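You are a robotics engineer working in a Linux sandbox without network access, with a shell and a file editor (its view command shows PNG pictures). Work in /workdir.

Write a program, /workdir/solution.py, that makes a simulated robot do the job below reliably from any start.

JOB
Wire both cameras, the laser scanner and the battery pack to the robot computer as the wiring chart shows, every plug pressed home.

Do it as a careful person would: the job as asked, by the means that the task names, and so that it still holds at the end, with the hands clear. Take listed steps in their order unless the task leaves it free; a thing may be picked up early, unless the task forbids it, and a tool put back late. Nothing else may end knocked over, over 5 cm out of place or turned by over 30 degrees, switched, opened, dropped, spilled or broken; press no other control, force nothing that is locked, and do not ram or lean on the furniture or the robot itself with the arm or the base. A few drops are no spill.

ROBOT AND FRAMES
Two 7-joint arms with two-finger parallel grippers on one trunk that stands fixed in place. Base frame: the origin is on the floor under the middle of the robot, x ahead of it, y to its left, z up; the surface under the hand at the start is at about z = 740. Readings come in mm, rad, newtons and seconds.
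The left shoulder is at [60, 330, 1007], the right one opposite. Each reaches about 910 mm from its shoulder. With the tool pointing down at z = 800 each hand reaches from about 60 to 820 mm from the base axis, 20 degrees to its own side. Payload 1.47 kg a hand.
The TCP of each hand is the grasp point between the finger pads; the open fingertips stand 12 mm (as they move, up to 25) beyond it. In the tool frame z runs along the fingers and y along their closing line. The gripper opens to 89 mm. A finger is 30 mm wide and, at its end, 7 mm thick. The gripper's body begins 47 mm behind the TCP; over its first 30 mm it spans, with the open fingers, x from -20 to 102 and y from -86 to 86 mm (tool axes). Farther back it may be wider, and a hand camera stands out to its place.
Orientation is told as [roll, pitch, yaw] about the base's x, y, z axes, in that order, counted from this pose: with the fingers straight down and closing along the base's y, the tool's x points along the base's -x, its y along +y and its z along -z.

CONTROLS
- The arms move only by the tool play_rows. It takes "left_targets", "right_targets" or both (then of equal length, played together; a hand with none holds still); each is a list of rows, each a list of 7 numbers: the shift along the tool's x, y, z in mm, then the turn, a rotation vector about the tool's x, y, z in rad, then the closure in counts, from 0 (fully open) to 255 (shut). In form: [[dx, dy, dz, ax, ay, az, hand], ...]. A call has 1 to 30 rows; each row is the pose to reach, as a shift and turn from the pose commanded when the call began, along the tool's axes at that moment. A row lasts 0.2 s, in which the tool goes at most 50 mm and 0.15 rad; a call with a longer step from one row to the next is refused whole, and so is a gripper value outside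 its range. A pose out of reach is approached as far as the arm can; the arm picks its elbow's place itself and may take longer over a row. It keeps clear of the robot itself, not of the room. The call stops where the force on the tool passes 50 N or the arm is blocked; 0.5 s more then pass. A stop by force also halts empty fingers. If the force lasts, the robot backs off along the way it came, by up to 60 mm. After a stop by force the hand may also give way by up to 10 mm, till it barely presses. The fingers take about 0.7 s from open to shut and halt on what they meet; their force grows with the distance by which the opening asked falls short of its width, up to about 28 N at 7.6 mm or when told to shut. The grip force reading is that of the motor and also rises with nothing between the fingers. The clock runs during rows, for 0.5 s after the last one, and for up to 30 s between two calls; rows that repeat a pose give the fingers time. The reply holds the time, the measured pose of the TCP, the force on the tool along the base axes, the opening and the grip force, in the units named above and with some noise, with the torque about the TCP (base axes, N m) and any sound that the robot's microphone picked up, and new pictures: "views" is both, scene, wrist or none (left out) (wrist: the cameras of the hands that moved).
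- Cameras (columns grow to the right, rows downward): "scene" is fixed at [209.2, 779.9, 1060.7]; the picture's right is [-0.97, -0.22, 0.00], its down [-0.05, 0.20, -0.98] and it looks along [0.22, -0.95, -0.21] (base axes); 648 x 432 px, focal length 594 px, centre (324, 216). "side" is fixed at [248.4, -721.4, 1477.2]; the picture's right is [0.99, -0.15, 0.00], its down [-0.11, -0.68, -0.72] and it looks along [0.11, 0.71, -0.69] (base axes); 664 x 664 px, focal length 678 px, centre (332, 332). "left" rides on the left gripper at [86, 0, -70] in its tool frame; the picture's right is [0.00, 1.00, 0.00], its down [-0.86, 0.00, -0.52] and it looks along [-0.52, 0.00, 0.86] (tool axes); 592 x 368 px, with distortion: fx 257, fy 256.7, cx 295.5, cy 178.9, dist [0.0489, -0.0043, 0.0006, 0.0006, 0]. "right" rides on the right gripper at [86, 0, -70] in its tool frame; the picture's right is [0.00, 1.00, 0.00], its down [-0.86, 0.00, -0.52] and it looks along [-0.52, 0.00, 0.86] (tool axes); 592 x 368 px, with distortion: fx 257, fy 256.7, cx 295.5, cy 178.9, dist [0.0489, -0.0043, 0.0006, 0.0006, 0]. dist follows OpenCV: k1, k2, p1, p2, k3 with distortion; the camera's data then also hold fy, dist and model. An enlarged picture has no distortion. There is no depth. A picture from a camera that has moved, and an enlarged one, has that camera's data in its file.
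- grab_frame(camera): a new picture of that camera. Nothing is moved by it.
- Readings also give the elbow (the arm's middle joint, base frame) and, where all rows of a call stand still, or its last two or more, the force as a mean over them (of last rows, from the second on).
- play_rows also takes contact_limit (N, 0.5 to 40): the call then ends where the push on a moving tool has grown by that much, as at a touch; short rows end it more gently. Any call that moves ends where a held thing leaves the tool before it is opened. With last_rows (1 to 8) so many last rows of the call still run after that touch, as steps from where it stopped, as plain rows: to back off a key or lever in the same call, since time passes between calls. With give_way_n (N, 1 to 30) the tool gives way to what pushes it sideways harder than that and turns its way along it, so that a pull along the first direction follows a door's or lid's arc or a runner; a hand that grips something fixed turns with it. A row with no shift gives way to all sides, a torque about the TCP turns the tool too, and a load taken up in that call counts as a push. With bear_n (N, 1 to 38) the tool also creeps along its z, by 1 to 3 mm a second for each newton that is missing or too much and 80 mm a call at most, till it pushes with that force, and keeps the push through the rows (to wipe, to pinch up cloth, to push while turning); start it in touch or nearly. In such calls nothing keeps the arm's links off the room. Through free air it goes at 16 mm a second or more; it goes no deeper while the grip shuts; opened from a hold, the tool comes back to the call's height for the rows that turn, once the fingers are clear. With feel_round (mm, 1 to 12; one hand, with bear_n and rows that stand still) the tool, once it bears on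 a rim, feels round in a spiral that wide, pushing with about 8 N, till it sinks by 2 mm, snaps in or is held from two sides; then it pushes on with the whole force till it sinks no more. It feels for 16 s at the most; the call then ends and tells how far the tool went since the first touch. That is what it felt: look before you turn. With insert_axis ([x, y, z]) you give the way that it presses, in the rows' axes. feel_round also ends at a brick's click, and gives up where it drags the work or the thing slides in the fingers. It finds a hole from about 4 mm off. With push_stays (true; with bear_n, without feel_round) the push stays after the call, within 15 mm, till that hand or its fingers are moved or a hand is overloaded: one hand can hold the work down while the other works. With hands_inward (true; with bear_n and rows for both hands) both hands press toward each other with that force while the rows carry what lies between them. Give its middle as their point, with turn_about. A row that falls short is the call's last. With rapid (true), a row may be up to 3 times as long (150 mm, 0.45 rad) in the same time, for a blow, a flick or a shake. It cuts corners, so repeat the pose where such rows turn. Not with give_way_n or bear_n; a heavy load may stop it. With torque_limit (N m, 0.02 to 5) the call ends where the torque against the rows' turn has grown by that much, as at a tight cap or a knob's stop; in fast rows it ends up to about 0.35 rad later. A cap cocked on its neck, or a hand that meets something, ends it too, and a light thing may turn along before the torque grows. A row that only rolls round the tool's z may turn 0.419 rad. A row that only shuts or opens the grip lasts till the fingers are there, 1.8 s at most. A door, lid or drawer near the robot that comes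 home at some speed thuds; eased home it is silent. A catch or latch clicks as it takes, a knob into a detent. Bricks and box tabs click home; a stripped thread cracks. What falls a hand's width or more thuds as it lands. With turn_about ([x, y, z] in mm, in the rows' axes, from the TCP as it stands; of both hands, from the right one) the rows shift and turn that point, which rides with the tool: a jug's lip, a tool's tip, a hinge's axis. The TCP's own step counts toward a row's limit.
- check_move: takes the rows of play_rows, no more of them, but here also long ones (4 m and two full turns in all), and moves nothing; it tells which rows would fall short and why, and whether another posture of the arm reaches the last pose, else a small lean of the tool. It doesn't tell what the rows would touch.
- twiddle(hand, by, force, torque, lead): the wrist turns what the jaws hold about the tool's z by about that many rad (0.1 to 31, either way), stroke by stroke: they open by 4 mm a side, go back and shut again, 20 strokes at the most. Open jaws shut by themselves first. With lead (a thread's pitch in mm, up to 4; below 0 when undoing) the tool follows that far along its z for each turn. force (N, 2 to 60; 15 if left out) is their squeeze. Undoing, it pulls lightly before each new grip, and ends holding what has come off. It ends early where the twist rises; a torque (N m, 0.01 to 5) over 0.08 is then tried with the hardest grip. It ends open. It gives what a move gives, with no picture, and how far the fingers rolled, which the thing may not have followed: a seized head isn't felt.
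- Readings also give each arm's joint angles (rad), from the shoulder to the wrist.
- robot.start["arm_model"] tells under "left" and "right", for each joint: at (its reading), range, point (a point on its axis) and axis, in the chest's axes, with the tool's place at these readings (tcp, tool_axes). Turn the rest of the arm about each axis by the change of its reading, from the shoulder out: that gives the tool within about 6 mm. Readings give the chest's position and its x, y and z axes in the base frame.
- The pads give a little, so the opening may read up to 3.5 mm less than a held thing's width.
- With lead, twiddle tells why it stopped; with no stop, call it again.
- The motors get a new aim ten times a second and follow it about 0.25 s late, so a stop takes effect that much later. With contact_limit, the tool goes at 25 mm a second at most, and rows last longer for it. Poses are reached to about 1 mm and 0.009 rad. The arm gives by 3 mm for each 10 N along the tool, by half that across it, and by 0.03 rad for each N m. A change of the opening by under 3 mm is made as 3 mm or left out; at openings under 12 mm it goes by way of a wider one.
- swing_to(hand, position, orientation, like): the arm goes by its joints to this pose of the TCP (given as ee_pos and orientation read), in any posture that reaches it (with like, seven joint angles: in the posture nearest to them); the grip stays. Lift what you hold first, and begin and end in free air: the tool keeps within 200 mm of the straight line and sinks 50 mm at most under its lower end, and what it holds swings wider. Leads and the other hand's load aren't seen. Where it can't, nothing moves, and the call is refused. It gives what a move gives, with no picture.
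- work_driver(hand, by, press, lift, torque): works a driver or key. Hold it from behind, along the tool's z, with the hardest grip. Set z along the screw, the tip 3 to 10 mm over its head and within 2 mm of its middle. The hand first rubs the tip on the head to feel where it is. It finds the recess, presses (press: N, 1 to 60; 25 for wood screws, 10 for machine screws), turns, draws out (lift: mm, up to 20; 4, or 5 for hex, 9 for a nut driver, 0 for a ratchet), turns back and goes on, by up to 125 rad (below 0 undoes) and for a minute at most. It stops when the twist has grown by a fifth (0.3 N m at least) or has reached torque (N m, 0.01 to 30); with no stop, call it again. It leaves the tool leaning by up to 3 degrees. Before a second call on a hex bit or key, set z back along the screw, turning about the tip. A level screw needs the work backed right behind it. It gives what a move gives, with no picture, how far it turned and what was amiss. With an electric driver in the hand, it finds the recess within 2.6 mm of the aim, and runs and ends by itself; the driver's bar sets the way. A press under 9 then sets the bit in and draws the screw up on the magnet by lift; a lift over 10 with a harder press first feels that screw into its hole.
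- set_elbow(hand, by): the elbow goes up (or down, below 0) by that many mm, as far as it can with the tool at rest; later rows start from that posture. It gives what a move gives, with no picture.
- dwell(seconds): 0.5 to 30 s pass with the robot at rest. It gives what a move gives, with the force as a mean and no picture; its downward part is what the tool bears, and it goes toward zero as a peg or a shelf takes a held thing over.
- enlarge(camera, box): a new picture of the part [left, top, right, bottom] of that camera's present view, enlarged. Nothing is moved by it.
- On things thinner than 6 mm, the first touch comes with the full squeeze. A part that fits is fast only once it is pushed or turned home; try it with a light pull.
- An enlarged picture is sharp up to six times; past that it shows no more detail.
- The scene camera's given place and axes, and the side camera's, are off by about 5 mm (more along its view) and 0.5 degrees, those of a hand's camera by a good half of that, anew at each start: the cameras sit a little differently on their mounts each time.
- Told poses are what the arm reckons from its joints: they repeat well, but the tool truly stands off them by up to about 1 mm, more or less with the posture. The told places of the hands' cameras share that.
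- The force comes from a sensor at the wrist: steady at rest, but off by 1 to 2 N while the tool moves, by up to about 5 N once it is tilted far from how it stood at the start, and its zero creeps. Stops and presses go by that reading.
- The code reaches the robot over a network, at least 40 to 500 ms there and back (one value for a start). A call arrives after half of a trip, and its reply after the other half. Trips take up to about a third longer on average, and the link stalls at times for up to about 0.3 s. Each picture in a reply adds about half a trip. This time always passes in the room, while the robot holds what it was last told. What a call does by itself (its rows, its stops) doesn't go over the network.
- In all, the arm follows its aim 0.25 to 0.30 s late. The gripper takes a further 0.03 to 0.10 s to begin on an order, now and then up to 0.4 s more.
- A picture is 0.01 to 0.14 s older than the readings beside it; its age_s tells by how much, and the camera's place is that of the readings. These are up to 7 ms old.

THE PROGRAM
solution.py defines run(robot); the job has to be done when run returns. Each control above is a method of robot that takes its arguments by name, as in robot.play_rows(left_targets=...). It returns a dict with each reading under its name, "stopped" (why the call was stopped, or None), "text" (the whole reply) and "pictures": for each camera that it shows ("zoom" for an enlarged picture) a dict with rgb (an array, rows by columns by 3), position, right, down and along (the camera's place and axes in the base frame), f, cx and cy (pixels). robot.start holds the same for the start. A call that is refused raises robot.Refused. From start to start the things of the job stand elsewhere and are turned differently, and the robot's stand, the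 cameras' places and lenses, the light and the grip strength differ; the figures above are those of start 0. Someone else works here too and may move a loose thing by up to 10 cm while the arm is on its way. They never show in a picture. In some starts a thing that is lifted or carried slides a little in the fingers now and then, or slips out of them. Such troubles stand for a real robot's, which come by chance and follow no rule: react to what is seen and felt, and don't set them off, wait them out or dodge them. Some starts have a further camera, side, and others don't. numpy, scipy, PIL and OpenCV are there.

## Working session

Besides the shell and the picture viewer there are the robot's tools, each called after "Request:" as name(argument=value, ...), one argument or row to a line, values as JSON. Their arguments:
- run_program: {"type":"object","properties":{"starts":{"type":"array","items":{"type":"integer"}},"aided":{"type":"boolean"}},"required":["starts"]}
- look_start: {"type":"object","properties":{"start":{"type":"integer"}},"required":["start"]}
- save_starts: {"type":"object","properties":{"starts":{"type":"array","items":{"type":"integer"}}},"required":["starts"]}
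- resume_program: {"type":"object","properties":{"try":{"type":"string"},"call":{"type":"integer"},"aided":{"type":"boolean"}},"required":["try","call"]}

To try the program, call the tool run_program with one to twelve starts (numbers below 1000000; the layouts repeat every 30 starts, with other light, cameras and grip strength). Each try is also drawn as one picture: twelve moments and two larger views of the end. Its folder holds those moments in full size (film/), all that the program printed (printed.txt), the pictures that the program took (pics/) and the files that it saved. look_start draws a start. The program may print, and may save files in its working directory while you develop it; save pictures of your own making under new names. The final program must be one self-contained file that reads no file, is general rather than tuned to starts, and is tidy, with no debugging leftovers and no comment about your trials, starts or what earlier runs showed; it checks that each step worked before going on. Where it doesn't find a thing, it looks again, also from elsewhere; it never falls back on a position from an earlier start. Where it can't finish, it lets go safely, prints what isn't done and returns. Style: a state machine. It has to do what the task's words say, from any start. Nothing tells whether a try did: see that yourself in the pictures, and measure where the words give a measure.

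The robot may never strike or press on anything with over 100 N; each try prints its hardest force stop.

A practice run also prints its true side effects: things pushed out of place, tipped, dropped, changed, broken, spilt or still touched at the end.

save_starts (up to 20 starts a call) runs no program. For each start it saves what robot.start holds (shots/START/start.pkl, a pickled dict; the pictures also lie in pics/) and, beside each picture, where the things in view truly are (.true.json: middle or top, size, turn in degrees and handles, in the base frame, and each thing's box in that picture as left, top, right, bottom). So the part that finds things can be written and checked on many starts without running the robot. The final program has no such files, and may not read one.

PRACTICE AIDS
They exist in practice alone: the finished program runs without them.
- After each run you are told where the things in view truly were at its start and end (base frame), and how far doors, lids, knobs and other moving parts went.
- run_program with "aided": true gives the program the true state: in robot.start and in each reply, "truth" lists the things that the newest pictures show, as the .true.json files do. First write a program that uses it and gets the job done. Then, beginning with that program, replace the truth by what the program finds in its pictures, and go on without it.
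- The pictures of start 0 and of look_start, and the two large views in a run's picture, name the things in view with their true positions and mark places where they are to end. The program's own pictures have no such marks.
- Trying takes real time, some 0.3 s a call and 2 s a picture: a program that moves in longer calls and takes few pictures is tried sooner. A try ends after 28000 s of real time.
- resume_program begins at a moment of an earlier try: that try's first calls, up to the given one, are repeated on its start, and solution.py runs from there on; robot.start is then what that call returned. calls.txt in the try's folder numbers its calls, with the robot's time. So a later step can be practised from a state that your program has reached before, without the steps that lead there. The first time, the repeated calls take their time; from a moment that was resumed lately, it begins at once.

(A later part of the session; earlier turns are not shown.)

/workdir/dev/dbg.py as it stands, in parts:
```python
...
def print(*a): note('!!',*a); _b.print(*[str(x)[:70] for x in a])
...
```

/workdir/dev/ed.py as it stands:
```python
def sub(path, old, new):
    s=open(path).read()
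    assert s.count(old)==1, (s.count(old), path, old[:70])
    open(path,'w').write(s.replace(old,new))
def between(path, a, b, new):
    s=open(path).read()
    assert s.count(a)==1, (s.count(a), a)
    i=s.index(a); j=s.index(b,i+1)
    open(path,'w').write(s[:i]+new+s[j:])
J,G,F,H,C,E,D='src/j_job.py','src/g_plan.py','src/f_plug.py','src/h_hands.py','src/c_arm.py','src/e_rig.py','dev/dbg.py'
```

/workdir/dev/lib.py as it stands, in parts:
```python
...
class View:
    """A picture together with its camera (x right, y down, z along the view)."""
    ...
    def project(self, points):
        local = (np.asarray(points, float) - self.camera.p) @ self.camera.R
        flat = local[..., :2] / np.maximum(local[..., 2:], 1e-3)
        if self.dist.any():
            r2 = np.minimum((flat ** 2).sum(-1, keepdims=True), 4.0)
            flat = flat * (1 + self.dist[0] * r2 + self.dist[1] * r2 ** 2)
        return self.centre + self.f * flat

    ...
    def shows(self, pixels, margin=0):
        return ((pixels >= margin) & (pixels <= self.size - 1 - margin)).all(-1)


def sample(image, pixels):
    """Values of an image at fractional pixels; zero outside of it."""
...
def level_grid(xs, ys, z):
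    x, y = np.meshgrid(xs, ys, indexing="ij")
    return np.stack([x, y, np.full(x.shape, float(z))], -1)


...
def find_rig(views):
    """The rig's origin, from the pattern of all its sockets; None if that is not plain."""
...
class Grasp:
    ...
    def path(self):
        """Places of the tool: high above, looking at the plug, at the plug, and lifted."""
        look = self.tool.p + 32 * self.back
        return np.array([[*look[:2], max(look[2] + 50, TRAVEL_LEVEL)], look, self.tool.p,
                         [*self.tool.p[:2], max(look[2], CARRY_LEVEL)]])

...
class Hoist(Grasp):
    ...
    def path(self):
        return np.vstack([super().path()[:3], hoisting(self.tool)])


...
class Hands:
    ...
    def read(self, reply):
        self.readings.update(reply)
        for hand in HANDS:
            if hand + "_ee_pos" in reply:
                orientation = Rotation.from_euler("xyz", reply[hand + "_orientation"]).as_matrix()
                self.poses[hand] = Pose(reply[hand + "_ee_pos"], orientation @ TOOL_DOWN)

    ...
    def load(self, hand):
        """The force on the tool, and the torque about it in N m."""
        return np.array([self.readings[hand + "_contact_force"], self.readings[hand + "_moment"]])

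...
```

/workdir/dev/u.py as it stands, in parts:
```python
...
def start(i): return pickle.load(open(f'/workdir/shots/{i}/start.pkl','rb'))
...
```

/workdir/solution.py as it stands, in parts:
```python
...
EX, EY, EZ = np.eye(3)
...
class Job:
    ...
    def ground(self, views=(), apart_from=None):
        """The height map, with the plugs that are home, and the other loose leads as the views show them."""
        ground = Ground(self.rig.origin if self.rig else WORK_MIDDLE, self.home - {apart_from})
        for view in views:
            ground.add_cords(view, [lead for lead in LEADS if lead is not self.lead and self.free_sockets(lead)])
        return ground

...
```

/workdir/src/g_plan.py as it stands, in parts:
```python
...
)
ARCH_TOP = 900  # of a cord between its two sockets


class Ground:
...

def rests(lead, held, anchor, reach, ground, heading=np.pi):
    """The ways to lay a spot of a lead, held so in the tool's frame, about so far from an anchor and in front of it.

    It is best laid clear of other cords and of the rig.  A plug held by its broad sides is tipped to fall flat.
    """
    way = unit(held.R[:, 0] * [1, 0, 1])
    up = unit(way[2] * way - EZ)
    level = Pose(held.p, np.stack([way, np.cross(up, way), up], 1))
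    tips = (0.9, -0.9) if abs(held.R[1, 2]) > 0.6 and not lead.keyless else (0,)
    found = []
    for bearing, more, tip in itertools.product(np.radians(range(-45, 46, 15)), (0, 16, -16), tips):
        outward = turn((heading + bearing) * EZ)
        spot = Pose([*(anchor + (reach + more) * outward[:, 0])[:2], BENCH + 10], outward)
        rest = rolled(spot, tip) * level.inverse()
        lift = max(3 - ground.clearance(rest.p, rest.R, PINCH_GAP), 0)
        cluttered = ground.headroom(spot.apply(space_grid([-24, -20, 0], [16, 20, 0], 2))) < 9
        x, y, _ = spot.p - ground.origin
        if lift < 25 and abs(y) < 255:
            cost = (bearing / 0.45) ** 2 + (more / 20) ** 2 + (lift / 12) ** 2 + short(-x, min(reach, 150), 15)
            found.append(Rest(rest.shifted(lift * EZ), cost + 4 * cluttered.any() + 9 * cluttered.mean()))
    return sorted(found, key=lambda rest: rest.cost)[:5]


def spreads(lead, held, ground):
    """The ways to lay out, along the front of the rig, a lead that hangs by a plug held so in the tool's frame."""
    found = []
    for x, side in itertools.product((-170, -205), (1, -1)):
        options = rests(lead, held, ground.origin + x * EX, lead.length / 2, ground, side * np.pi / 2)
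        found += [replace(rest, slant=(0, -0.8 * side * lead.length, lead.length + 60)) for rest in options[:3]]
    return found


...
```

```bash
cd /workdir && cat src/e_rig.py; ls dev
```

```text
# ---------------------------------------------------------------- the rig

BENCH = 740.0
WORK_MIDDLE = np.array([550.0, 0.0, 0.0])

# Half sizes (x, y) of the holes and how round their corners are.
HOLES = {"usb": (2.85, 6.6, 0.0), "net": (4.6, 6.35, 0.0), "barrel": (3.15, 3.15, 3.15)}
RIM = 0.8

# Each socket: its place from the middle of the computer's row of ports, its
# kind, and how light the top round it is (0 is the hole, 1 the rim).
SOCKETS = {
    "LEFT": ((14, 205, 788), "usb", 2.0),
    "LASER": ((-14, 128, 778), "net", 0.3),
    "CAM A": ((0, 54, 788), "usb", 0.1),
    "CAM B": ((0, 18, 788), "usb", 0.1),
    "NET": ((0, -18, 788), "net", 0.1),
    "12 V": ((0, -54, 788), "barrel", 0.1),
    "BATT": ((-10, -128, 782), "barrel", 0.4),
    "RIGHT": ((14, -205, 788), "usb", 2.0),
}


def socket_scores(view, name, place, reach, step):
    """How much the picture looks like that socket at each level offset from a place."""
    _, kind, top = SOCKETS[name]
    half_x, half_y, corner = HOLES[kind]
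    xs, ys = (step * np.arange(-n, n + 1) for n in (int((half_x + 3) / step), int((half_y + 3) / step)))
    beyond = np.abs(level_grid(xs, ys, 0)[..., :2]) - [half_x - corner, half_y - corner]
    outside = np.linalg.norm(np.maximum(beyond, 0), axis=2) + np.minimum(beyond.max(2), 0) - corner
    pattern = np.clip(outside / step + 0.5, 0, 1) + (top - 1) * np.clip((outside - RIM) / step + 0.5, 0, 1)
    to_mm = np.linalg.inv(view.project(place + np.eye(3)[:2]) - view.project(place))
    blur = np.minimum(np.hypot(1.1 * np.linalg.norm(to_mm, axis=0), 0.15), 3.0) / step
    pattern = cv2.GaussianBlur(pattern.astype(np.float32), (0, 0), sigmaX=blur[1], sigmaY=blur[0])

    n = int(reach / step)
    xs, ys = (step * np.arange(-n - len(v) // 2, n + len(v) // 2 + 1) for v in (xs, ys))
    pixels = view.project(level_grid(place[0] + xs, place[1] + ys, place[2]))
    patch = sample(view.rgb.mean(2).astype(np.float32), pixels)
    patch += np.random.default_rng(0).normal(0, 0.7, patch.shape).astype(np.float32)
    scores = cv2.matchTemplate(patch, pattern, cv2.TM_CCOEFF_NORMED)
    unseen = cv2.matchTemplate(np.float32(~view.shows(pixels)), np.ones_like(pattern), cv2.TM_CCORR)
    return np.where(unseen < 0.5, scores, 0)


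def peak(scores):
    """The best offset from the middle of a score map, in its steps, and the score."""
    i, j = np.unravel_index(scores.argmax(), scores.shape)
    at = np.array([i, j], float)
    if not (0 < i < scores.shape[0] - 1 and 0 < j < scores.shape[1] - 1):
        return at * 0, 0.0
    for axis, (a, b, c) in enumerate((scores[i - 1:i + 2, j], scores[i, j - 1:j + 2])):
        at[axis] += 0.5 * (a - c) / min(a - 2 * b + c, -1e-9)
    return at - (np.array(scores.shape) - 1) / 2, float(scores[i, j])


def spot_socket(view, name, place, reach):
    """The pixel of a socket that is expected near a place, or None."""
    if not view.shows(view.project(place), 5) or view.scale(place) < 0:
        return None
    step = float(np.clip(0.8 / view.scale(place), 0.15, 0.4))
    offset, score = peak(socket_scores(view, name, place, reach, step))
    return view.project(place + [*(offset * step), 0]) if score > 0.72 else None


def spot_fingertip(view, tool, corner):
    """The pixel of a finger's outer corner, given in the tool's frame, against the bench; or None."""
    step, outward = 0.1, np.sign(corner[1])
    axes = np.array([[0, outward, 0], [0, 0, 1]])
    offsets = level_grid(*2 * [step * np.arange(-110, 111)], 0)[..., :2]
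    rgb = sample(view.rgb.astype(np.float32), view.project(tool.apply(corner + offsets @ axes)))
    dark, bright = np.percentile(rgb.max(2), [3, 80])
    light = np.maximum(rgb.max(2), 3 * np.ptp(rgb, axis=2))
    patch = np.clip((light - dark) / (bright - dark + 1), 0.35, 0.7).astype(np.float32)
    patch += np.random.default_rng(0).normal(0, 0.01, patch.shape).astype(np.float32)
    pattern = np.clip(offsets[80:-80, 80:-80].max(2) / 0.3 + 0.5, 0, 1).astype(np.float32)
    offset, score = peak(cv2.matchTemplate(patch, pattern, cv2.TM_CCOEFF_NORMED))
    return view.project(tool.apply(corner + step * offset @ axes)) if score > 0.85 else None


def find_rig(views):
    """The rig's origin, from the pattern of all its sockets; None if that is not plain."""
    step, total = 0.7, 0
    for view in views:
        scores = 0
        for name, (place, _, _) in SOCKETS.items():
            likeness = np.maximum(socket_scores(view, name, WORK_MIDDLE + place, 230, step), 0)
            scores += cv2.dilate(likeness ** 3, np.ones((5, 5)))
        total += cv2.dilate(scores, np.ones((21, 21)))
    offset, score = peak(cv2.GaussianBlur(total, (0, 0), 5))
    return WORK_MIDDLE + [*(offset * step), 0] if score > 4.5 else None


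class Rig:
    """Where the rig stands and how the hand cameras sit, from all sockets and fingertips seen so far."""

    def __init__(self, origin):
        self.first = origin
        self.values = np.zeros(15)
        self.sightings = []

    @property
    def origin(self):
        return self.first + self.values[:3]

    def socket(self, name):
        return self.origin + SOCKETS[name][0]

    def mount_error(self, hand):
        values = self.values[3:].reshape(2, 6)[HANDS.index(hand)]
        return Pose(values[:3], turn(values[3:]))

    def learn_sockets(self, picture, hand, names, reach):
        """Take in those of the named sockets that the picture shows.

        Returns for each the place on its line of sight that is nearest to where it should be.
        """
        told, view = View(picture), View(picture, self.mount_error(hand))
        pixels = {name: spot_socket(view, name, self.socket(name), reach) for name in names}
        pixels = {name: pixel for name, pixel in pixels.items() if pixel is not None}
        for name, pixel in pixels.items():
            doubt = np.hypot(0.25 / view.scale(self.socket(name)), 0.4)
            self.add(hand, told, pixel, self.first + SOCKETS[name][0], told.camera.R, doubt)
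        self.adjust()
        view = View(picture, self.mount_error(hand))
        rays = {name: view.rays(pixel) for name, pixel in pixels.items()}
        return {name: view.camera.p + ray * ((self.socket(name) - view.camera.p) @ ray) for name, ray in rays.items()}

    def learn_fingers(self, picture, hand, tool, corners):
        """Take in the fingers' corners, given in the tool's frame; returns whether the picture shows them."""
        told, view = View(picture), View(picture, self.mount_error(hand))
        pixels = [spot_fingertip(view, tool, corner) for corner in corners]
        if any(pixel is None for pixel in pixels):
            return False
        for corner, pixel in zip(corners, pixels):
            self.add(hand, told, pixel, tool.apply(corner), np.zeros((3, 3)), 0.1)
        self.adjust()
        return True

    def add(self, hand, told, pixel, place, moves_with_rig, doubt):
        ray = told.rays(pixel) @ told.camera.R
        self.sightings.append((HANDS.index(hand), told.camera.inverse().apply(place), moves_with_rig, ray, doubt))

    def adjust(self):
        if not self.sightings:
            return
        hands, places, axes, rays, doubts = (np.array(v) for v in zip(*self.sightings))
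        spread = np.array([30, 30, 1.0] + 2 * [1.6, 1.6, 3.5, 0.004, 0.004, 0.004])

        def misses(values):
            mounts = values[3:].reshape(2, 6)[hands]
            seen = Rotation.from_rotvec(-mounts[:, 3:]).apply(places + values[:3] @ axes - mounts[:, :3])
            miss = np.cross(seen, rays) / doubts[:, None]
            miss /= (1 + axes.any((1, 2))[:, None] * (miss ** 2).sum(1, keepdims=True) / 6) ** 0.4
            return np.concatenate([miss.ravel(), values / spread])

        self.values = least_squares(misses, self.values, x_scale=spread, max_nfev=60).x
base0.py
build.sh
c1.py
c2.py
c3.py
charts.png
cur_dev.py
dbg.py
e1.py
e2.py
e3.py
e4.py
e5.py
ed.py
f1.py
guard.py
h1.py
h2.py
k1.py
kin.py
lib.py
mk.sh
mont.py
o1.py
o10.py
o2.py
o3.py
o4.py
o5.py
o6.py
o7.py
o8.py
o9.py
out
p1.py
p2.py
p3.py
q1.py
r1.py
r2.py
r3.py
r3b.py
res.sh
s1.py
s2.py
s3.py
s4.py
seg.sh
show.sh
src_009
src_012
src_013
src_015
src_018
src_023
t1.py
t2.py
t3.py
t4.py
t5.py
u.py
undef.py
v1.py
w1.py
w2.py
w3.py
w4.py
x1.py
x2.py
y1.py
y2.py
z1.py
z2.py
z3.py
```

```bash
cd /workdir && cat dev/lib.py | head -50; cat > dev/edge.py <<'EOF'
import sys, pickle, json, glob
sys.path.insert(0,'dev')
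import numpy as np, cv2
src=''.join(open(f).read() for f in sorted(glob.glob('src/*.py')))
exec(src)
for s in range(30):
    st=pickle.load(open(f'shots/{s}/start.pkl','rb'))
    views={k:View(v) for k,v in st['pictures'].items()}
    o=find_rig(list(views.values()))
    if o is None: print(s,'none'); continue
    out=[]
    for k in ('scene','side','left','right'):
        if k not in views: continue
        v=views[k]
        xs=np.arange(-400,-100,2.0); ys=np.arange(-200,200,10.)
        g=level_grid(o[0]+xs,o[1]+ys,740)
        px=v.project(g)
        rgb=sample(v.rgb.astype(np.float32),px)
        ok=v.shows(px)
        green=(rgb[...,1]-rgb[...,0])/(rgb.sum(-1)+1)
        ref=np.median(green[-20:]); 
        m=((green>0.5*ref)&(rgb.sum(-1)>0.45*np.median(rgb[-20:].sum(-1)))&ok).mean(1)
        seen=ok.mean(1)
        i=np.where(m>0.4)[0]
        out.append(f"{k}:{xs[i[0]] if len(i) else None}({seen[max(i[0]-5,0)]:.1f})" if len(i) else k+':-')
    print(s,o[:2].round(),out)
EOF
python dev/edge.py
```

```text
"""Wire the sensor rig: two cameras, the laser scanner and the battery pack to the computer.

The plugs lie on the bench and the sockets face up.  Each plug is therefore taken
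with a leaning hand, turned nose down, lined up with its socket in the hand
camera's picture and pressed home.  Lengths are in mm, angles in rad.
"""
import functools
import itertools
import re
from collections import Counter
from dataclasses import dataclass, replace

import cv2
import numpy as np
from scipy.optimize import least_squares
from scipy.spatial.transform import Rotation

cv2.setNumThreads(1)

# ---------------------------------------------------------------- geometry

EX, EY, EZ = np.eye(3)
HANDS = ("left", "right")
SIDE = {"left": 1.0, "right": -1.0}
TOOL_DOWN = np.diag([-1.0, 1.0, -1.0])


def unit(v):
    v = np.asarray(v, float)
    return v / np.linalg.norm(v, axis=-1, keepdims=True)


def turn(vector):
    return Rotation.from_rotvec(vector).as_matrix()


def turn_vector(matrix):
    return Rotation.from_matrix(matrix).as_rotvec()


def angle_between(a, b):
    """Angle between two orientations."""
    trace = np.einsum("...ij,...ij->...", a, b)
    return np.arccos(np.clip((trace - 1) / 2, -1, 1))


class Pose:
    """A place p and an orientation R, whose columns are the axes."""

    def __init__(self, p, R):
0 [475. -29.] ['scene:-294.0(1.0)', 'side:-290.0(1.0)', 'left:-208.0(0.0)', 'right:-220.0(0.0)']
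1 [471. 124.] ['scene:-292.0(1.0)', 'side:-290.0(1.0)', 'left:-', 'right:-']
2 [473.  22.] ['scene:-290.0(1.0)', 'side:-292.0(1.0)', 'left:-170.0(0.0)', 'right:-152.0(0.0)']
3 [474. -78.] ['scene:-284.0(1.0)', 'side:-284.0(1.0)', 'left:-126.0(0.0)', 'right:-204.0(0.0)']
4 [627.  76.] ['scene:-292.0(1.0)', 'side:-292.0(1.0)', 'left:-290.0(0.9)', 'right:-298.0(1.0)']
5 [624.  73.] ['scene:-296.0(1.0)', 'side:-286.0(1.0)', 'left:-292.0(1.0)', 'right:-290.0(1.0)']
6 [527.  70.] ['scene:-284.0(1.0)', 'side:-288.0(1.0)', 'left:-266.0(0.0)', 'right:-172.0(0.0)']
7 [625.  22.] ['scene:-304.0(1.0)', 'side:-288.0(1.0)', 'left:-290.0(1.0)', 'right:-290.0(0.8)']
8 [526. 125.] ['scene:-304.0(1.0)', 'side:-284.0(1.0)', 'left:-240.0(0.0)', 'right:-242.0(0.0)']
9 [473.  22.] ['scene:-296.0(1.0)', 'side:-286.0(1.0)', 'left:-156.0(0.0)', 'right:-214.0(0.0)']
10 [625. -30.] ['scene:-296.0(1.0)', 'side:-284.0(1.0)', 'left:-290.0(0.0)', 'right:-224.0(0.0)']
11 [576.  74.] ['scene:-300.0(1.0)', 'side:-286.0(1.0)', 'left:-272.0(0.0)', 'right:-288.0(0.0)']
12 [473. 123.] ['scene:-294.0(1.0)', 'side:-286.0(1.0)', 'left:-174.0(0.0)', 'right:-192.0(0.0)']
13 [528.  21.] ['scene:-300.0(1.0)', 'side:-288.0(1.0)', 'left:-234.0(0.0)', 'right:-196.0(0.0)']
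14 [572. 121.] ['scene:-284.0(1.0)', 'side:-296.0(1.0)', 'left:-210.0(0.0)', 'right:-286.0(0.0)']
15 [523. -77.] ['scene:-294.0(1.0)', 'side:-290.0(1.0)', 'left:-246.0(0.0)', 'right:-182.0(0.0)']
16 [573.  25.] ['scene:-304.0(1.0)', 'side:-294.0(1.0)', 'left:-212.0(0.0)', 'right:-262.0(0.0)']
17 [577. 121.] ['scene:-316.0(1.0)', 'side:-294.0(1.0)', 'left:-266.0(0.0)', 'right:-290.0(0.0)']
18 [477.  23.] ['scene:-288.0(1.0)', 'side:-292.0(1.0)', 'left:-156.0(0.0)', 'right:-220.0(0.0)']
19 [576. -28.] ['scene:-286.0(1.0)', 'side:-286.0(1.0)', 'left:-258.0(0.0)', 'right:-256.0(0.0)']
20 [574. -31.] ['scene:-290.0(1.0)', 'side:-268.0(1.0)', 'left:-252.0(0.0)', 'right:-290.0(1.0)']
21 [478.  71.] ['scene:-292.0(1.0)', 'side:-278.0(1.0)', 'left:-216.0(0.0)', 'right:-126.0(0.0)']
22 [626.  21.] ['scene:-302.0(1.0)', 'side:-240.0(1.0)', 'left:-290.0(1.0)', 'right:-284.0(0.0)']
23 [629.  24.] ['scene:-306.0(1.0)', 'side:-296.0(1.0)', 'left:-288.0(0.9)', 'right:-294.0(0.7)']
24 [476. -76.] ['scene:-282.0(1.0)', 'side:-292.0(1.0)', 'left:-132.0(0.0)', 'right:-192.0(0.0)']
25 [475.  76.] ['scene:-288.0(1.0)', 'side:-288.0(1.0)', 'left:-158.0(1.0)', 'right:-188.0(0.0)']
26 [525. -30.] ['scene:-292.0(1.0)', 'side:-296.0(1.0)', 'left:-264.0(0.0)', 'right:-232.0(0.3)']
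27 [624. 122.] ['scene:-314.0(1.0)', 'side:-288.0(1.0)', 'left:-286.0(0.9)', 'right:-288.0(0.9)']
28 [521.  70.] ['scene:-298.0(1.0)', 'side:-280.0(1.0)', 'left:-218.0(0.0)', 'right:-176.0(0.0)']
29 [580.  20.] ['scene:-306.0(1.0)', 'side:-288.0(1.0)', 'left:-292.0(1.0)', 'right:-292.0(1.0)']
```

```bash
cd /workdir && grep -n "mm short" runs/030_start*/log.txt runs/024_start*/log.txt | head; cat src/h_hands.py
```

```text
runs/030_start12/log.txt:525:!! release: the right hand ended 110 mm short (None)
runs/030_start3/log.txt:897:!! release: the left hand ended 90 mm short (None)
runs/024_start87/log.txt:315:!! back_out: the left hand ended 8 mm short (None)

# ---------------------------------------------------------------- driving the robot

# Postures with the hand high and in the clear, by way of which an arm can go round.
HUBS = np.array([[1.1, 0, 0, 1.9, 0, 0.8, 0], [1.1, 0, 0, 1.9, 1.6, 0.3, -1.6], [1.1, 0, 0, 1.9, -1.6, 0.3, 1.6]])


class Hitch(Exception):
    """A step did not work out; the message says how."""


class Hands:
    """The robot's two hands and their cameras."""

    def __init__(self, robot):
        self.robot, self.readings, self.poses = robot, {}, {}
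        self.read(robot.start)
        self.aims = dict(self.poses)  # the commanded poses, from which rows count
        self.arms = {hand: Arm(robot.start, hand) for hand in HANDS}
        self.counts = dict.fromkeys(HANDS, 0)
        self.hubs = {hand: [self.joints(hand), *HUBS] for hand in HANDS}
        self.lenses = {hand: View(robot.start["pictures"][hand]) for hand in HANDS}
        self.mounts = {hand: self.pose(hand).inverse() * self.lenses[hand].camera for hand in HANDS}
        self.unsettled, self.sounds = set(), set()

    def read(self, reply):
        self.readings.update(reply)
        for hand in HANDS:
            if hand + "_ee_pos" in reply:
                orientation = Rotation.from_euler("xyz", reply[hand + "_orientation"]).as_matrix()
                self.poses[hand] = Pose(reply[hand + "_ee_pos"], orientation @ TOOL_DOWN)

    def call(self, control, **arguments):
        try:
            reply = getattr(self.robot, control)(**arguments)
        except self.robot.Refused as refusal:
            raise Hitch(f"{control} was refused: {refusal}") from None
        self.read(reply)
        self.sounds.update(re.findall(r"\w+", " ".join(re.findall(r"heard:(.*)", reply["text"]))))
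        return reply

    def pose(self, hand):
        return self.poses[hand]

    def joints(self, hand):
        return np.array(self.readings[hand + "_joint angles"])

    def gap(self, hand):
        return self.readings[hand + "_finger_gap"]

    def load(self, hand):
        """The force on the tool, and the torque about it in N m."""
        return np.array([self.readings[hand + "_contact_force"], self.readings[hand + "_moment"]])

    def rows(self, hand, steps, **options):
        targets = [[*map(float, step), self.counts[hand]] for step in steps]
        reply = self.call("play_rows", **{hand + "_targets": targets}, **options)
        self.aims[hand] = self.pose(hand) if reply["stopped"] else self.aims[hand].nudged(np.array(steps[-1]))
        self.unsettled.clear()
        return reply

    def open_to(self, hand, gap):
        self.counts[hand] = int(np.clip(round((88.8 - gap) / 0.349), 0, 255))
        self.rows(hand, np.zeros((1, 6)))

    def shut(self, hand):
        self.counts[hand] = 255
        self.rows(hand, np.zeros((3, 6)))

    def slide(self, hand, *poses, stride=22.0, **options):
        """Go in straight lines through the poses; returns how far from the last the tool ends."""
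        start, before, steps = self.aims[hand].inverse(), self.aims[hand], []
        for pose in poses:
            count = int(max(np.linalg.norm(pose.p - before.p) / stride, angle_between(pose.R, before.R) / 0.09)) + 1
            for k in range(1, count + 1):
                step = start * before.toward(pose, k / count)
                steps.append([*step.p, *turn_vector(step.R)])
            before = pose
        self.rows(hand, steps[:29] + steps[:29][-1:], **options)
        return np.linalg.norm(self.pose(hand).p - before.p)

    def move(self, hand, *poses, **options):
        """Like slide, through what is to be free air."""
        miss = self.slide(hand, *poses, **options)
        if miss > 2.5 and not self.readings["stopped"]:
            self.aims[hand] = self.pose(hand)
            miss = self.slide(hand, poses[-1], **options)
        if miss > 6:
            raise Hitch(f"the {hand} hand ended {miss:.0f} mm short ({self.readings['stopped']})")

    def swing(self, hand, joints):
        """Swing the arm to a posture; returns whether the robot found a way there."""
        (p,), (R,), _, _ = self.arms[hand].forward(joints[None])
        orientation = Rotation.from_matrix(R @ TOOL_DOWN).as_euler("xyz")
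        try:
            reply = self.call("swing_to", hand=hand, position=p.tolist(), orientation=orientation.tolist(),
                              like=joints.tolist())
        except Hitch:
            return False
        self.aims[hand] = self.pose(hand) if reply["stopped"] else Pose(p, R)
        self.unsettled.add(hand)
        if reply["stopped"] or np.linalg.norm(self.pose(hand).p - p) > 15:
            raise Hitch(f"the {hand} arm's swing was cut short ({reply['stopped']})")
        return True

    def trace(self, hand, joints):
        """Lead the tool by rows along the way that a swing to a posture would take it."""
        places, orientations, _, _ = self.arms[hand].forward(np.linspace(self.joints(hand), joints, 4)[1:])
        self.move(hand, *map(Pose, places, orientations))

    def enlarge(self, hand, points, margin):
        """A picture from the hand's camera, at rest, of the points and a margin in mm round them."""
        if hand in self.unsettled:
            self.call("dwell", seconds=0.5)
            self.unsettled.clear()
        lens, points = self.lenses[hand], np.atleast_2d(points)
        lens.camera = self.pose(hand) * self.mounts[hand]
        pixels = np.clip(lens.project(points), 0, lens.size)
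        half = np.ptp(pixels, axis=0) / 2 + margin * abs(lens.scale(points.mean(0)))
        half = lens.size * np.clip((half / lens.size).max(), 1 / 12, 1 / 2)
        middle = np.clip((pixels.max(0) + pixels.min(0)) / 2, half, lens.size - half)
        box = [int(round(v)) for v in (*(middle - half), *(middle + half))]
        picture = self.call("enlarge", camera=hand, box=box)["pictures"]["zoom"]
        return dict(picture, position=lens.camera.p, **dict(zip(("right", "down", "along"), lens.camera.R.T)))
```

```bash
cd /workdir && sed -n 514,532p runs/030_start12/log.txt | cut -c1-230 | sed 's/  */ /g'; echo; sed -n 886,905p runs/030_start3/log.txt | cut -c1-230| sed 's/  */ /g'
```

```text
 #317 play_ r t415 p[438.1 249.1 808.8] q[ 1.1 0.8 0.1 1.5 -1.2 0.9 -1.1] F[-0.9 -1.2 19. ] M[-22. -29. -2.] gap17.3 
 # off [ 2.6 2.7 14.5]
 press 1 release SNAP at [0.2 0.5 2.6] 2.0@2 3.6@4 7.1@4 7.1@5 7.9@8 8.5@11 8.6@14 9.4@14 13.5@12 13.6@15 13.5@19 end [-0.6 0.2] [1.3 1.3]
 #318 play_ r t416 p[438.1 249.1 808.8] q[ 1.1 0.8 0.1 1.5 -1.2 0.9 -1.1] F[0.8 1.8 1.3] M[-9. 2. 3.] gap17.3 
 # off [-0. 0. -0.]
 #319 play_ r t417 p[438.1 249. 808.6] q[ 1.1 0.8 0.1 1.5 -1.2 0.9 -1.1] F[ 0.5 0.1 -0.2] M[-9. 6. -1.] gap22.0 
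 # off [-0. -0.1 -0.2]
 #320 play_ r t419 p[389.4 247.9 830. ] q[ 1.1 0.7 0.1 1.6 -1.2 0.9 -1.1] F[ 0.9 0.1 -0.3] M[-9. 7. -1.] gap22.0 
 # off [ 11.3 -0.6 -108.8]
 #321 play_ r t420 p[389.7 247.8 829.7] q[ 1.1 0.7 0.1 1.6 -1.2 0.9 -1.1] F[ 0.9 0.1 -0.4] M[-9. 6. -1.] gap22.0 
 # off [ 11.6 -0.7 -109.1]
!! release: the right hand ended 110 mm short (None)
 #322 play_ r t421 p[389.7 247.8 829.7] q[ 1.1 0.7 0.1 1.6 -1.2 0.9 -1.1] F[ 0.9 0.1 -0.3] M[-9. 7. -1.] gap25.9 
 # off [ 11.6 -0.7 -109.1]
 #323 play_ r t422 p[389.7 247.8 829.7] q[ 1.1 0.7 0.1 1.6 -1.2 0.9 -1.1] F[ 0.8 0.2 -0.4] M[-10. 6. -2.] gap25.9 
 # off [ 79.8 1. -110.3]
 #324 swing r t423 p[365.3 109.5 907.4] q[ 1.2 0.3 -0. 2. -0.8 1. -1.3] F[0.5 0.1 0.2] M[-6. 9. -1.] gap25.9 
 #325 swing r t425 p[340.6 -27.7 985. ] q[ 1.2 -0.3 -0.2 2.4 -0.3 1. -1.9] F[ 0.6 -0.2 0. ] M[-1. 10. 0.] gap25.9 
 #326 swing r t427 p[ 315.9 -165.8 1063.3] q[ 1.1 -0.9 -0.8 2.5 0.1 1.3 -2.7] F[ 0.2 -0.4 -0.3] M[ 9. 5. -6.] gap25.9 

 #535 play_ l t912 p[ 464. -281.4 817. ] q[ 0.9 1. 0.5 1.3 -1.7 1.1 -1.1] F[ 1. -1.6 18.1] M[ 5. -39. -2.] gap17.1 
 # off [ 1.9 -3.8 15.6]
 press 1 release SNAP at [ 0.1 -0.4 2.3] 1.8@3 2.8@4 3.1@7 3.6@10 4.7@10 4.8@12 5.0@14 5.8@17 9.8@14 9.8@18 end [-0.2 0.2] [-0.7 1.4]
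 #536 play_ l t914 p[ 464. -281.4 817. ] q[ 0.9 1. 0.5 1.3 -1.7 1.1 -1.1] F[ 0.7 -0.6 1.8] M[9. 3. 2.] gap17.1 
 # off [-0. -0. -0.]
 #537 play_ l t915 p[ 464. -281.4 816.9] q[ 0.9 1. 0.5 1.3 -1.7 1.1 -1.1] F[0.3 0.4 0.8] M[-1. 6. -4.] gap22.1 
 # off [-0. -0. -0.1]
 #538 play_ l t917 p[ 412.4 -278.5 857.1] q[ 0.9 0.9 0.6 1.5 -1.6 1.2 -1.1] F[ 0. 0. -0.1] M[ 4. -8. 3.] gap22.1 
 # off [ 8.3 -0.2 -89.9]
 #539 play_ l t918 p[ 412.6 -278.4 857.4] q[ 0.9 0.9 0.6 1.5 -1.6 1.2 -1.1] F[-0.3 0.2 -0.2] M[ 2. -11. 0.] gap22.1 
 # off [ 8.5 -0.1 -89.6]
!! release: the left hand ended 90 mm short (None)
 #540 play_ l t920 p[ 412.6 -278.4 857.3] q[ 0.9 0.9 0.6 1.5 -1.6 1.2 -1.1] F[-0.2 0. 0. ] M[ 3. -8. 2.] gap26.0 
 # off [ 8.5 -0.1 -89.7]
 #541 play_ l t921 p[ 412.6 -278.4 857.3] q[ 0.9 0.9 0.6 1.5 -1.6 1.2 -1.1] F[-0.2 0.1 -0.1] M[ 3. -9. 1.] gap26.0 
 # off [ 91.3 -4.7 -91.2]
 #542 swing l t923 p[ 380.1 -116.3 926.4] q[ 1.1 0.4 0.2 1.8 -1. 1.4 -1.3] F[ 0.1 -0.3 0.6] M[2. 1. 4.] gap26.0 
 #543 swing l t925 p[348. 45.9 995.6] q[ 1.1 -0.2 -0.1 2.2 -0.4 1.2 -1.8] F[-0.2 0. 0.2] M[ 1. -2. -1.] gap26.0 
 #544 swing l t927 p[ 315. 208.8 1063.8] q[ 1. -1. -0.8 2.5 0.1 1.4 -2.8] F[-0.5 0.7 -0.5] M[-16. 0. 4.] gap26.0 
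 # off [-0.3 -0.2 -0.4]
```

```bash
cd /workdir && cat src/c_arm.py
```

```text
# ---------------------------------------------------------------- arms

WORST_STRAIN = 20.0


def short(value, wanted, span):
    """A cost for falling short of what is wanted."""
    return (np.clip(wanted - value, 0, None) / span) ** 2


def cross_matrix(a):
    return np.array([[0, -a[2], a[1]], [a[2], 0, -a[0]], [-a[1], a[0], 0]])


class Arm:
    """Kinematics of one arm, for many postures (rows of q) at once."""

    def __init__(self, start, hand):
        model = start["arm_model"][hand]
        chest = Pose(start["chest position"], np.array(start["chest axes"]).T)
        self.side = SIDE[hand]
        self.zero = np.array(model["at"])
        self.low, self.high = np.array(model["range"]).T
        self.points = chest.apply(model["point"])
        self.axes = unit(np.array(model["axis"]) @ chest.R.T)
        self.tool = chest * Pose(model["tcp"], np.array(model["tool_axes"]).T)
        self.cross = [cross_matrix(a) for a in self.axes]
        rng = np.random.default_rng(0)
        self.seeds = rng.uniform([-0.4, 0.1, -0.9, 1.4, -2.0, -1.1, -2.9],
                                 [1.6, 0.9, 0.9, 2.6, 2.0, 1.7, 2.9], (40, 7))

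    def forward(self, q):
        """Tool places, tool orientations, joint points and joint axes."""
        R, shift = np.tile(np.eye(3), (len(q), 1, 1)), np.zeros((len(q), 3))
        points, axes = [], []
        for i, K in enumerate(self.cross):
            points.append(R @ self.points[i] + shift)
            axes.append(R @ self.axes[i])
            angle = (q[:, i] - self.zero[i])[:, None, None]
            R = R @ (np.eye(3) + np.sin(angle) * K + (1 - np.cos(angle)) * (K @ K))
            shift = points[-1] - R @ self.points[i]
        return R @ self.tool.p + shift, R @ self.tool.R, np.stack(points, 1), np.stack(axes, 1)

    @staticmethod
    def jacobian(p, points, axes):
        return np.concatenate([np.cross(axes, p[:, None] - points) / 300, axes], 2).transpose(0, 2, 1)

    def solve(self, p, R, seeds, rounds=24, shy=0.7):
        """Postures near the seeds that reach the poses, and which of them do.

        With shy at 0 the joints move as little as they can, as they do in play_rows.
        """
        q = np.array(seeds, float)
        for k in range(rounds + 1):
            at, now, points, axes = self.forward(q)
            error = np.concatenate([(p - at) / 300, turn_vector(R @ now.transpose(0, 2, 1))], 1)
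            if k == rounds:
                return q, np.linalg.norm(error, axis=1) < 0.005
            J = self.jacobian(at, points, axes)
            spare = np.clip(self.low + 0.3 - q, 0, None) - np.clip(q - self.high + 0.3, 0, None)
            spare *= shy * (k < rounds - 4)
            rest = error - np.einsum("nij,nj->ni", J, spare)
            gain = np.linalg.solve(J @ J.transpose(0, 2, 1) + 1e-3 * np.eye(6), rest[..., None])
            step = spare + (J.transpose(0, 2, 1) @ gain)[..., 0]
            step *= np.minimum(1, 0.5 / (np.abs(step).max(1, keepdims=True) + 1e-9))
            q = np.clip(q + step, self.low, self.high)

    def balls(self, q):
        """Balls that cover the arm: centres (posture, ball, 3) and radii."""
        p, R, points, _ = self.forward(q)
        shoulder, elbow, wrist, flange = (points[:, i] for i in (1, 3, 5, 6))
        head = flange - 90 * R[:, :, 2]
        chain = [(shoulder + s * (elbow - shoulder), 75) for s in (0, 0.33, 0.66, 1)]
        chain += [(elbow + s * (wrist - elbow), 70) for s in (0.25, 0.5, 0.75, 1)]
        chain += [(head, 55), (flange, 50), (p - 85 * R[:, :, 2], 60), (p - 15 * R[:, :, 2], 45),
                  (p + R @ HAND_CAMERA.p, 28)]
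        return np.stack([c for c, _ in chain], 1), np.array([r for _, r in chain], float)

    def strain(self, q, ground, others, nimble=True):
        """How awkward each posture is; from about 10 on it is not to be used."""
        p, _, points, axes = self.forward(q)
        centres, radii = self.balls(q)
        margin = np.minimum(q - self.low, self.high - q)
        cost = short(margin, 0.3, 0.085).sum(1)
        elbow = points[:, 3]
        cost += short(elbow[:, 2], 1190, 45) + short(self.side * elbow[:, 1], 170, 65)
        cost += short(-q[:, 3], -2.65, 0.09) + short(q[:, 3], 1.0, 0.22) + short(q[:, 5], -0.9, 0.15)
        if nimble:
            cost += short(np.linalg.svd(self.jacobian(p, points, axes), compute_uv=False)[:, -1], 0.28, 0.075)
        trunk = np.linalg.norm(centres[:, 6:, :2] - self.points[0, :2], axis=2) - radii[6:] - 60
        trunk = np.hypot(np.maximum(trunk, 0), np.clip(centres[:, 6:, 2] - self.points[0, 2] - 70, 0, None))
        cost += short(trunk.min(1), 40, 10)
        forearm = np.linalg.norm(centres[:, 5:8] - centres[:, -1:], axis=2).min(1) - 95
        cost += short(forearm, 30, 10)
        apart = np.linalg.norm(centres[:, :, None] - others[0], axis=3) - radii[:, None] - others[1]
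        cost += short(apart.min((1, 2)), 60, 17)
        undersides = centres[:, 4:10, None] + radii[4:10, None, None] * np.array([[0, 0, -1], [0.8, 0, -0.6]])
        room = ground.headroom(undersides).min((1, 2))
        return cost + short(room, 30, 7) + short(room, 4, 0.6)

    def postures(self, R, paths, ground, others, near):
        """Postures from which rows can lead the tool along a path.

        Each path is a row of places, passed with its orientation in R.  Returns, for
        every posture found, the number of its path, the joints at the path's first and
        last place, and the worst strain on the way.
        """
        seeds = np.vstack([near, self.seeds])
        which = np.repeat(np.arange(len(paths)), len(seeds))
        first, reached = self.solve(paths[which, 0], R[which], np.tile(seeds, (len(paths), 1)))
        cost = np.where(reached, self.strain(first, ground, others), np.inf)
        last = first
        for leg in range(1, paths.shape[1]):
            for share in (0.25, 0.5, 0.75, 1):
                which, first, last, cost = (v[cost < WORST_STRAIN] for v in (which, first, last, cost))
                if not len(which):
                    break
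                place = (1 - share) * paths[which, leg - 1] + share * paths[which, leg]
                last, reached = self.solve(place, R[which], last, 2, 0)
                cost = np.where(reached, np.maximum(cost, self.strain(last, ground, others)), np.inf)
        return [v[cost < WORST_STRAIN] for v in (which, first, last, cost)]

    def swings(self, start, goal):
        """Rows of postures to swing through: with the joints turning evenly, and near the straight line."""
        shares = np.linspace(0, 1, int(np.abs(goal - start).max() / 0.8) + 2)[:, None]
        even = start + shares * (goal - start)
        if len(even) == 2:
            return [even]
        p, R, _, _ = self.forward(even)
        straight = self.solve((p[0] + shares * (p[-1] - p[0]))[1:-1], R[1:-1], even[1:-1], 12)[0]
        return [even, np.vstack([start, straight, goal])]
```

```bash
cd /workdir && python - <<'EOF'
import sys; sys.path.insert(0,'dev')
from ed import *
sub(G,'''def rests(lead, held, anchor, reach, ground, heading=np.pi):
    """The ways to lay a spot of a lead, held so in the tool's frame, about so far from an anchor and in front of it.

    It is best laid clear of other cords and of the rig.  A plug held by its broad sides is tipped to fall flat.
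    """''','''def rests(lead, held, anchor, reach, ground, heading=np.pi, margin=40):
    """The ways to lay a spot of a lead, held so in the tool's frame, about so far from an anchor and in front of it.

    It keeps a margin from the bench's edges, and is best laid clear of other cords and of the rig.
    A plug held by its broad sides is tipped to fall flat.
    """''')
sub(G,'''        if lift < 25 and abs(y) < 255:''','''        if lift < 25 and abs(y) < SIDE_EDGE - 40 and x > FRONT_EDGE + margin:''')
sub(G,'''    for x, side in itertools.product((-170, -205), (1, -1)):
        options = rests(lead, held, ground.origin + x * EX, lead.length / 2, ground, side * np.pi / 2)''','''    for x, side in itertools.product((-160, -195), (1, -1)):
        options = rests(lead, held, ground.origin + x * EX, lead.length / 2, ground, side * np.pi / 2, 85)''')
sub(G,'''ARCH_TOP = 900  # of a cord between its two sockets
''','''ARCH_TOP = 900  # of a cord between its two sockets
FRONT_EDGE, SIDE_EDGE = -290, 295  # of the bench, from the rig's origin
''')
EOF
sed -i 's/It keeps a margin from the bench.s edges, and is best/It keeps a margin from the front edge of the bench, and is best/' src/g_plan.py; cat dev/mk.sh dev/build.sh dev/guard.py dev/z3.py; ./dev/mk.sh && tail -5 solution.py
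```

```text
#!/bin/bash
cd /workdir; ./dev/build.sh dev/lib.py; ./dev/build.sh solution.py dev/dbg.py "$@" dev/guard.py; python dev/undef.py dev/lib.py; python dev/undef.py solution.py
#!/bin/bash
# usage: build.sh out extra...
cd /workdir; out=$1; shift; cat src/[a-y]_*.py "$@" > $out


# ---------------------------------------------------------------- DEV GUARD
import time as _time, pickle as _pickle
class OutOfBudget(BaseException):
    pass
class Guard:
    def __init__(s, robot, calls=400, secs=900):
        s._r=robot; s._n=0; s._calls=calls; s._secs=secs; s._t=_time.time(); s.start=robot.start; s.Refused=robot.Refused; s.spent={}
    def __getattr__(s,name):
        f=getattr(s._r,name)
        def call(**kw):
            s._n+=1
            if s._n>s._calls or _time.time()-s._t>s._secs: raise OutOfBudget()
            t=_time.time()
            try: return f(**kw)
            finally:
                e=s.spent.setdefault(name,[0,0]); e[0]+=1; e[1]=round(e[1]+_time.time()-t,1)
        return call
def run(robot):
    g=Guard(robot,*BUDGET)

    try: main(g)
    except OutOfBudget: print('OUT OF BUDGET')
    note('real',round(_time.time()-g._t),'cpu',round(_time.process_time()),g.spent)

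BUDGET=(1500,3000)
_astray=Job.astray; _choose=Job.choose
def _forced(s): return not s.hoists[s.lead] and len(s.free_sockets(s.lead))==(2 if LEADS.index(s.lead)==int(s.rig.origin[0]+s.rig.origin[1]+20)//50%4 else 1)
Job.astray=lambda s: _forced(s) or _astray(s)
def choose(s):
    r=_choose(s)
    return s.search if s.lead and _forced(s) and s.hitches[s.lead]<3 else r
Job.choose=choose
unused []
unused methods []
long []
    g=Guard(robot,*BUDGET)

    try: main(g)
    except OutOfBudget: print('OUT OF BUDGET')
    note('real',round(_time.time()-g._t),'cpu',round(_time.process_time()),g.spent)
```

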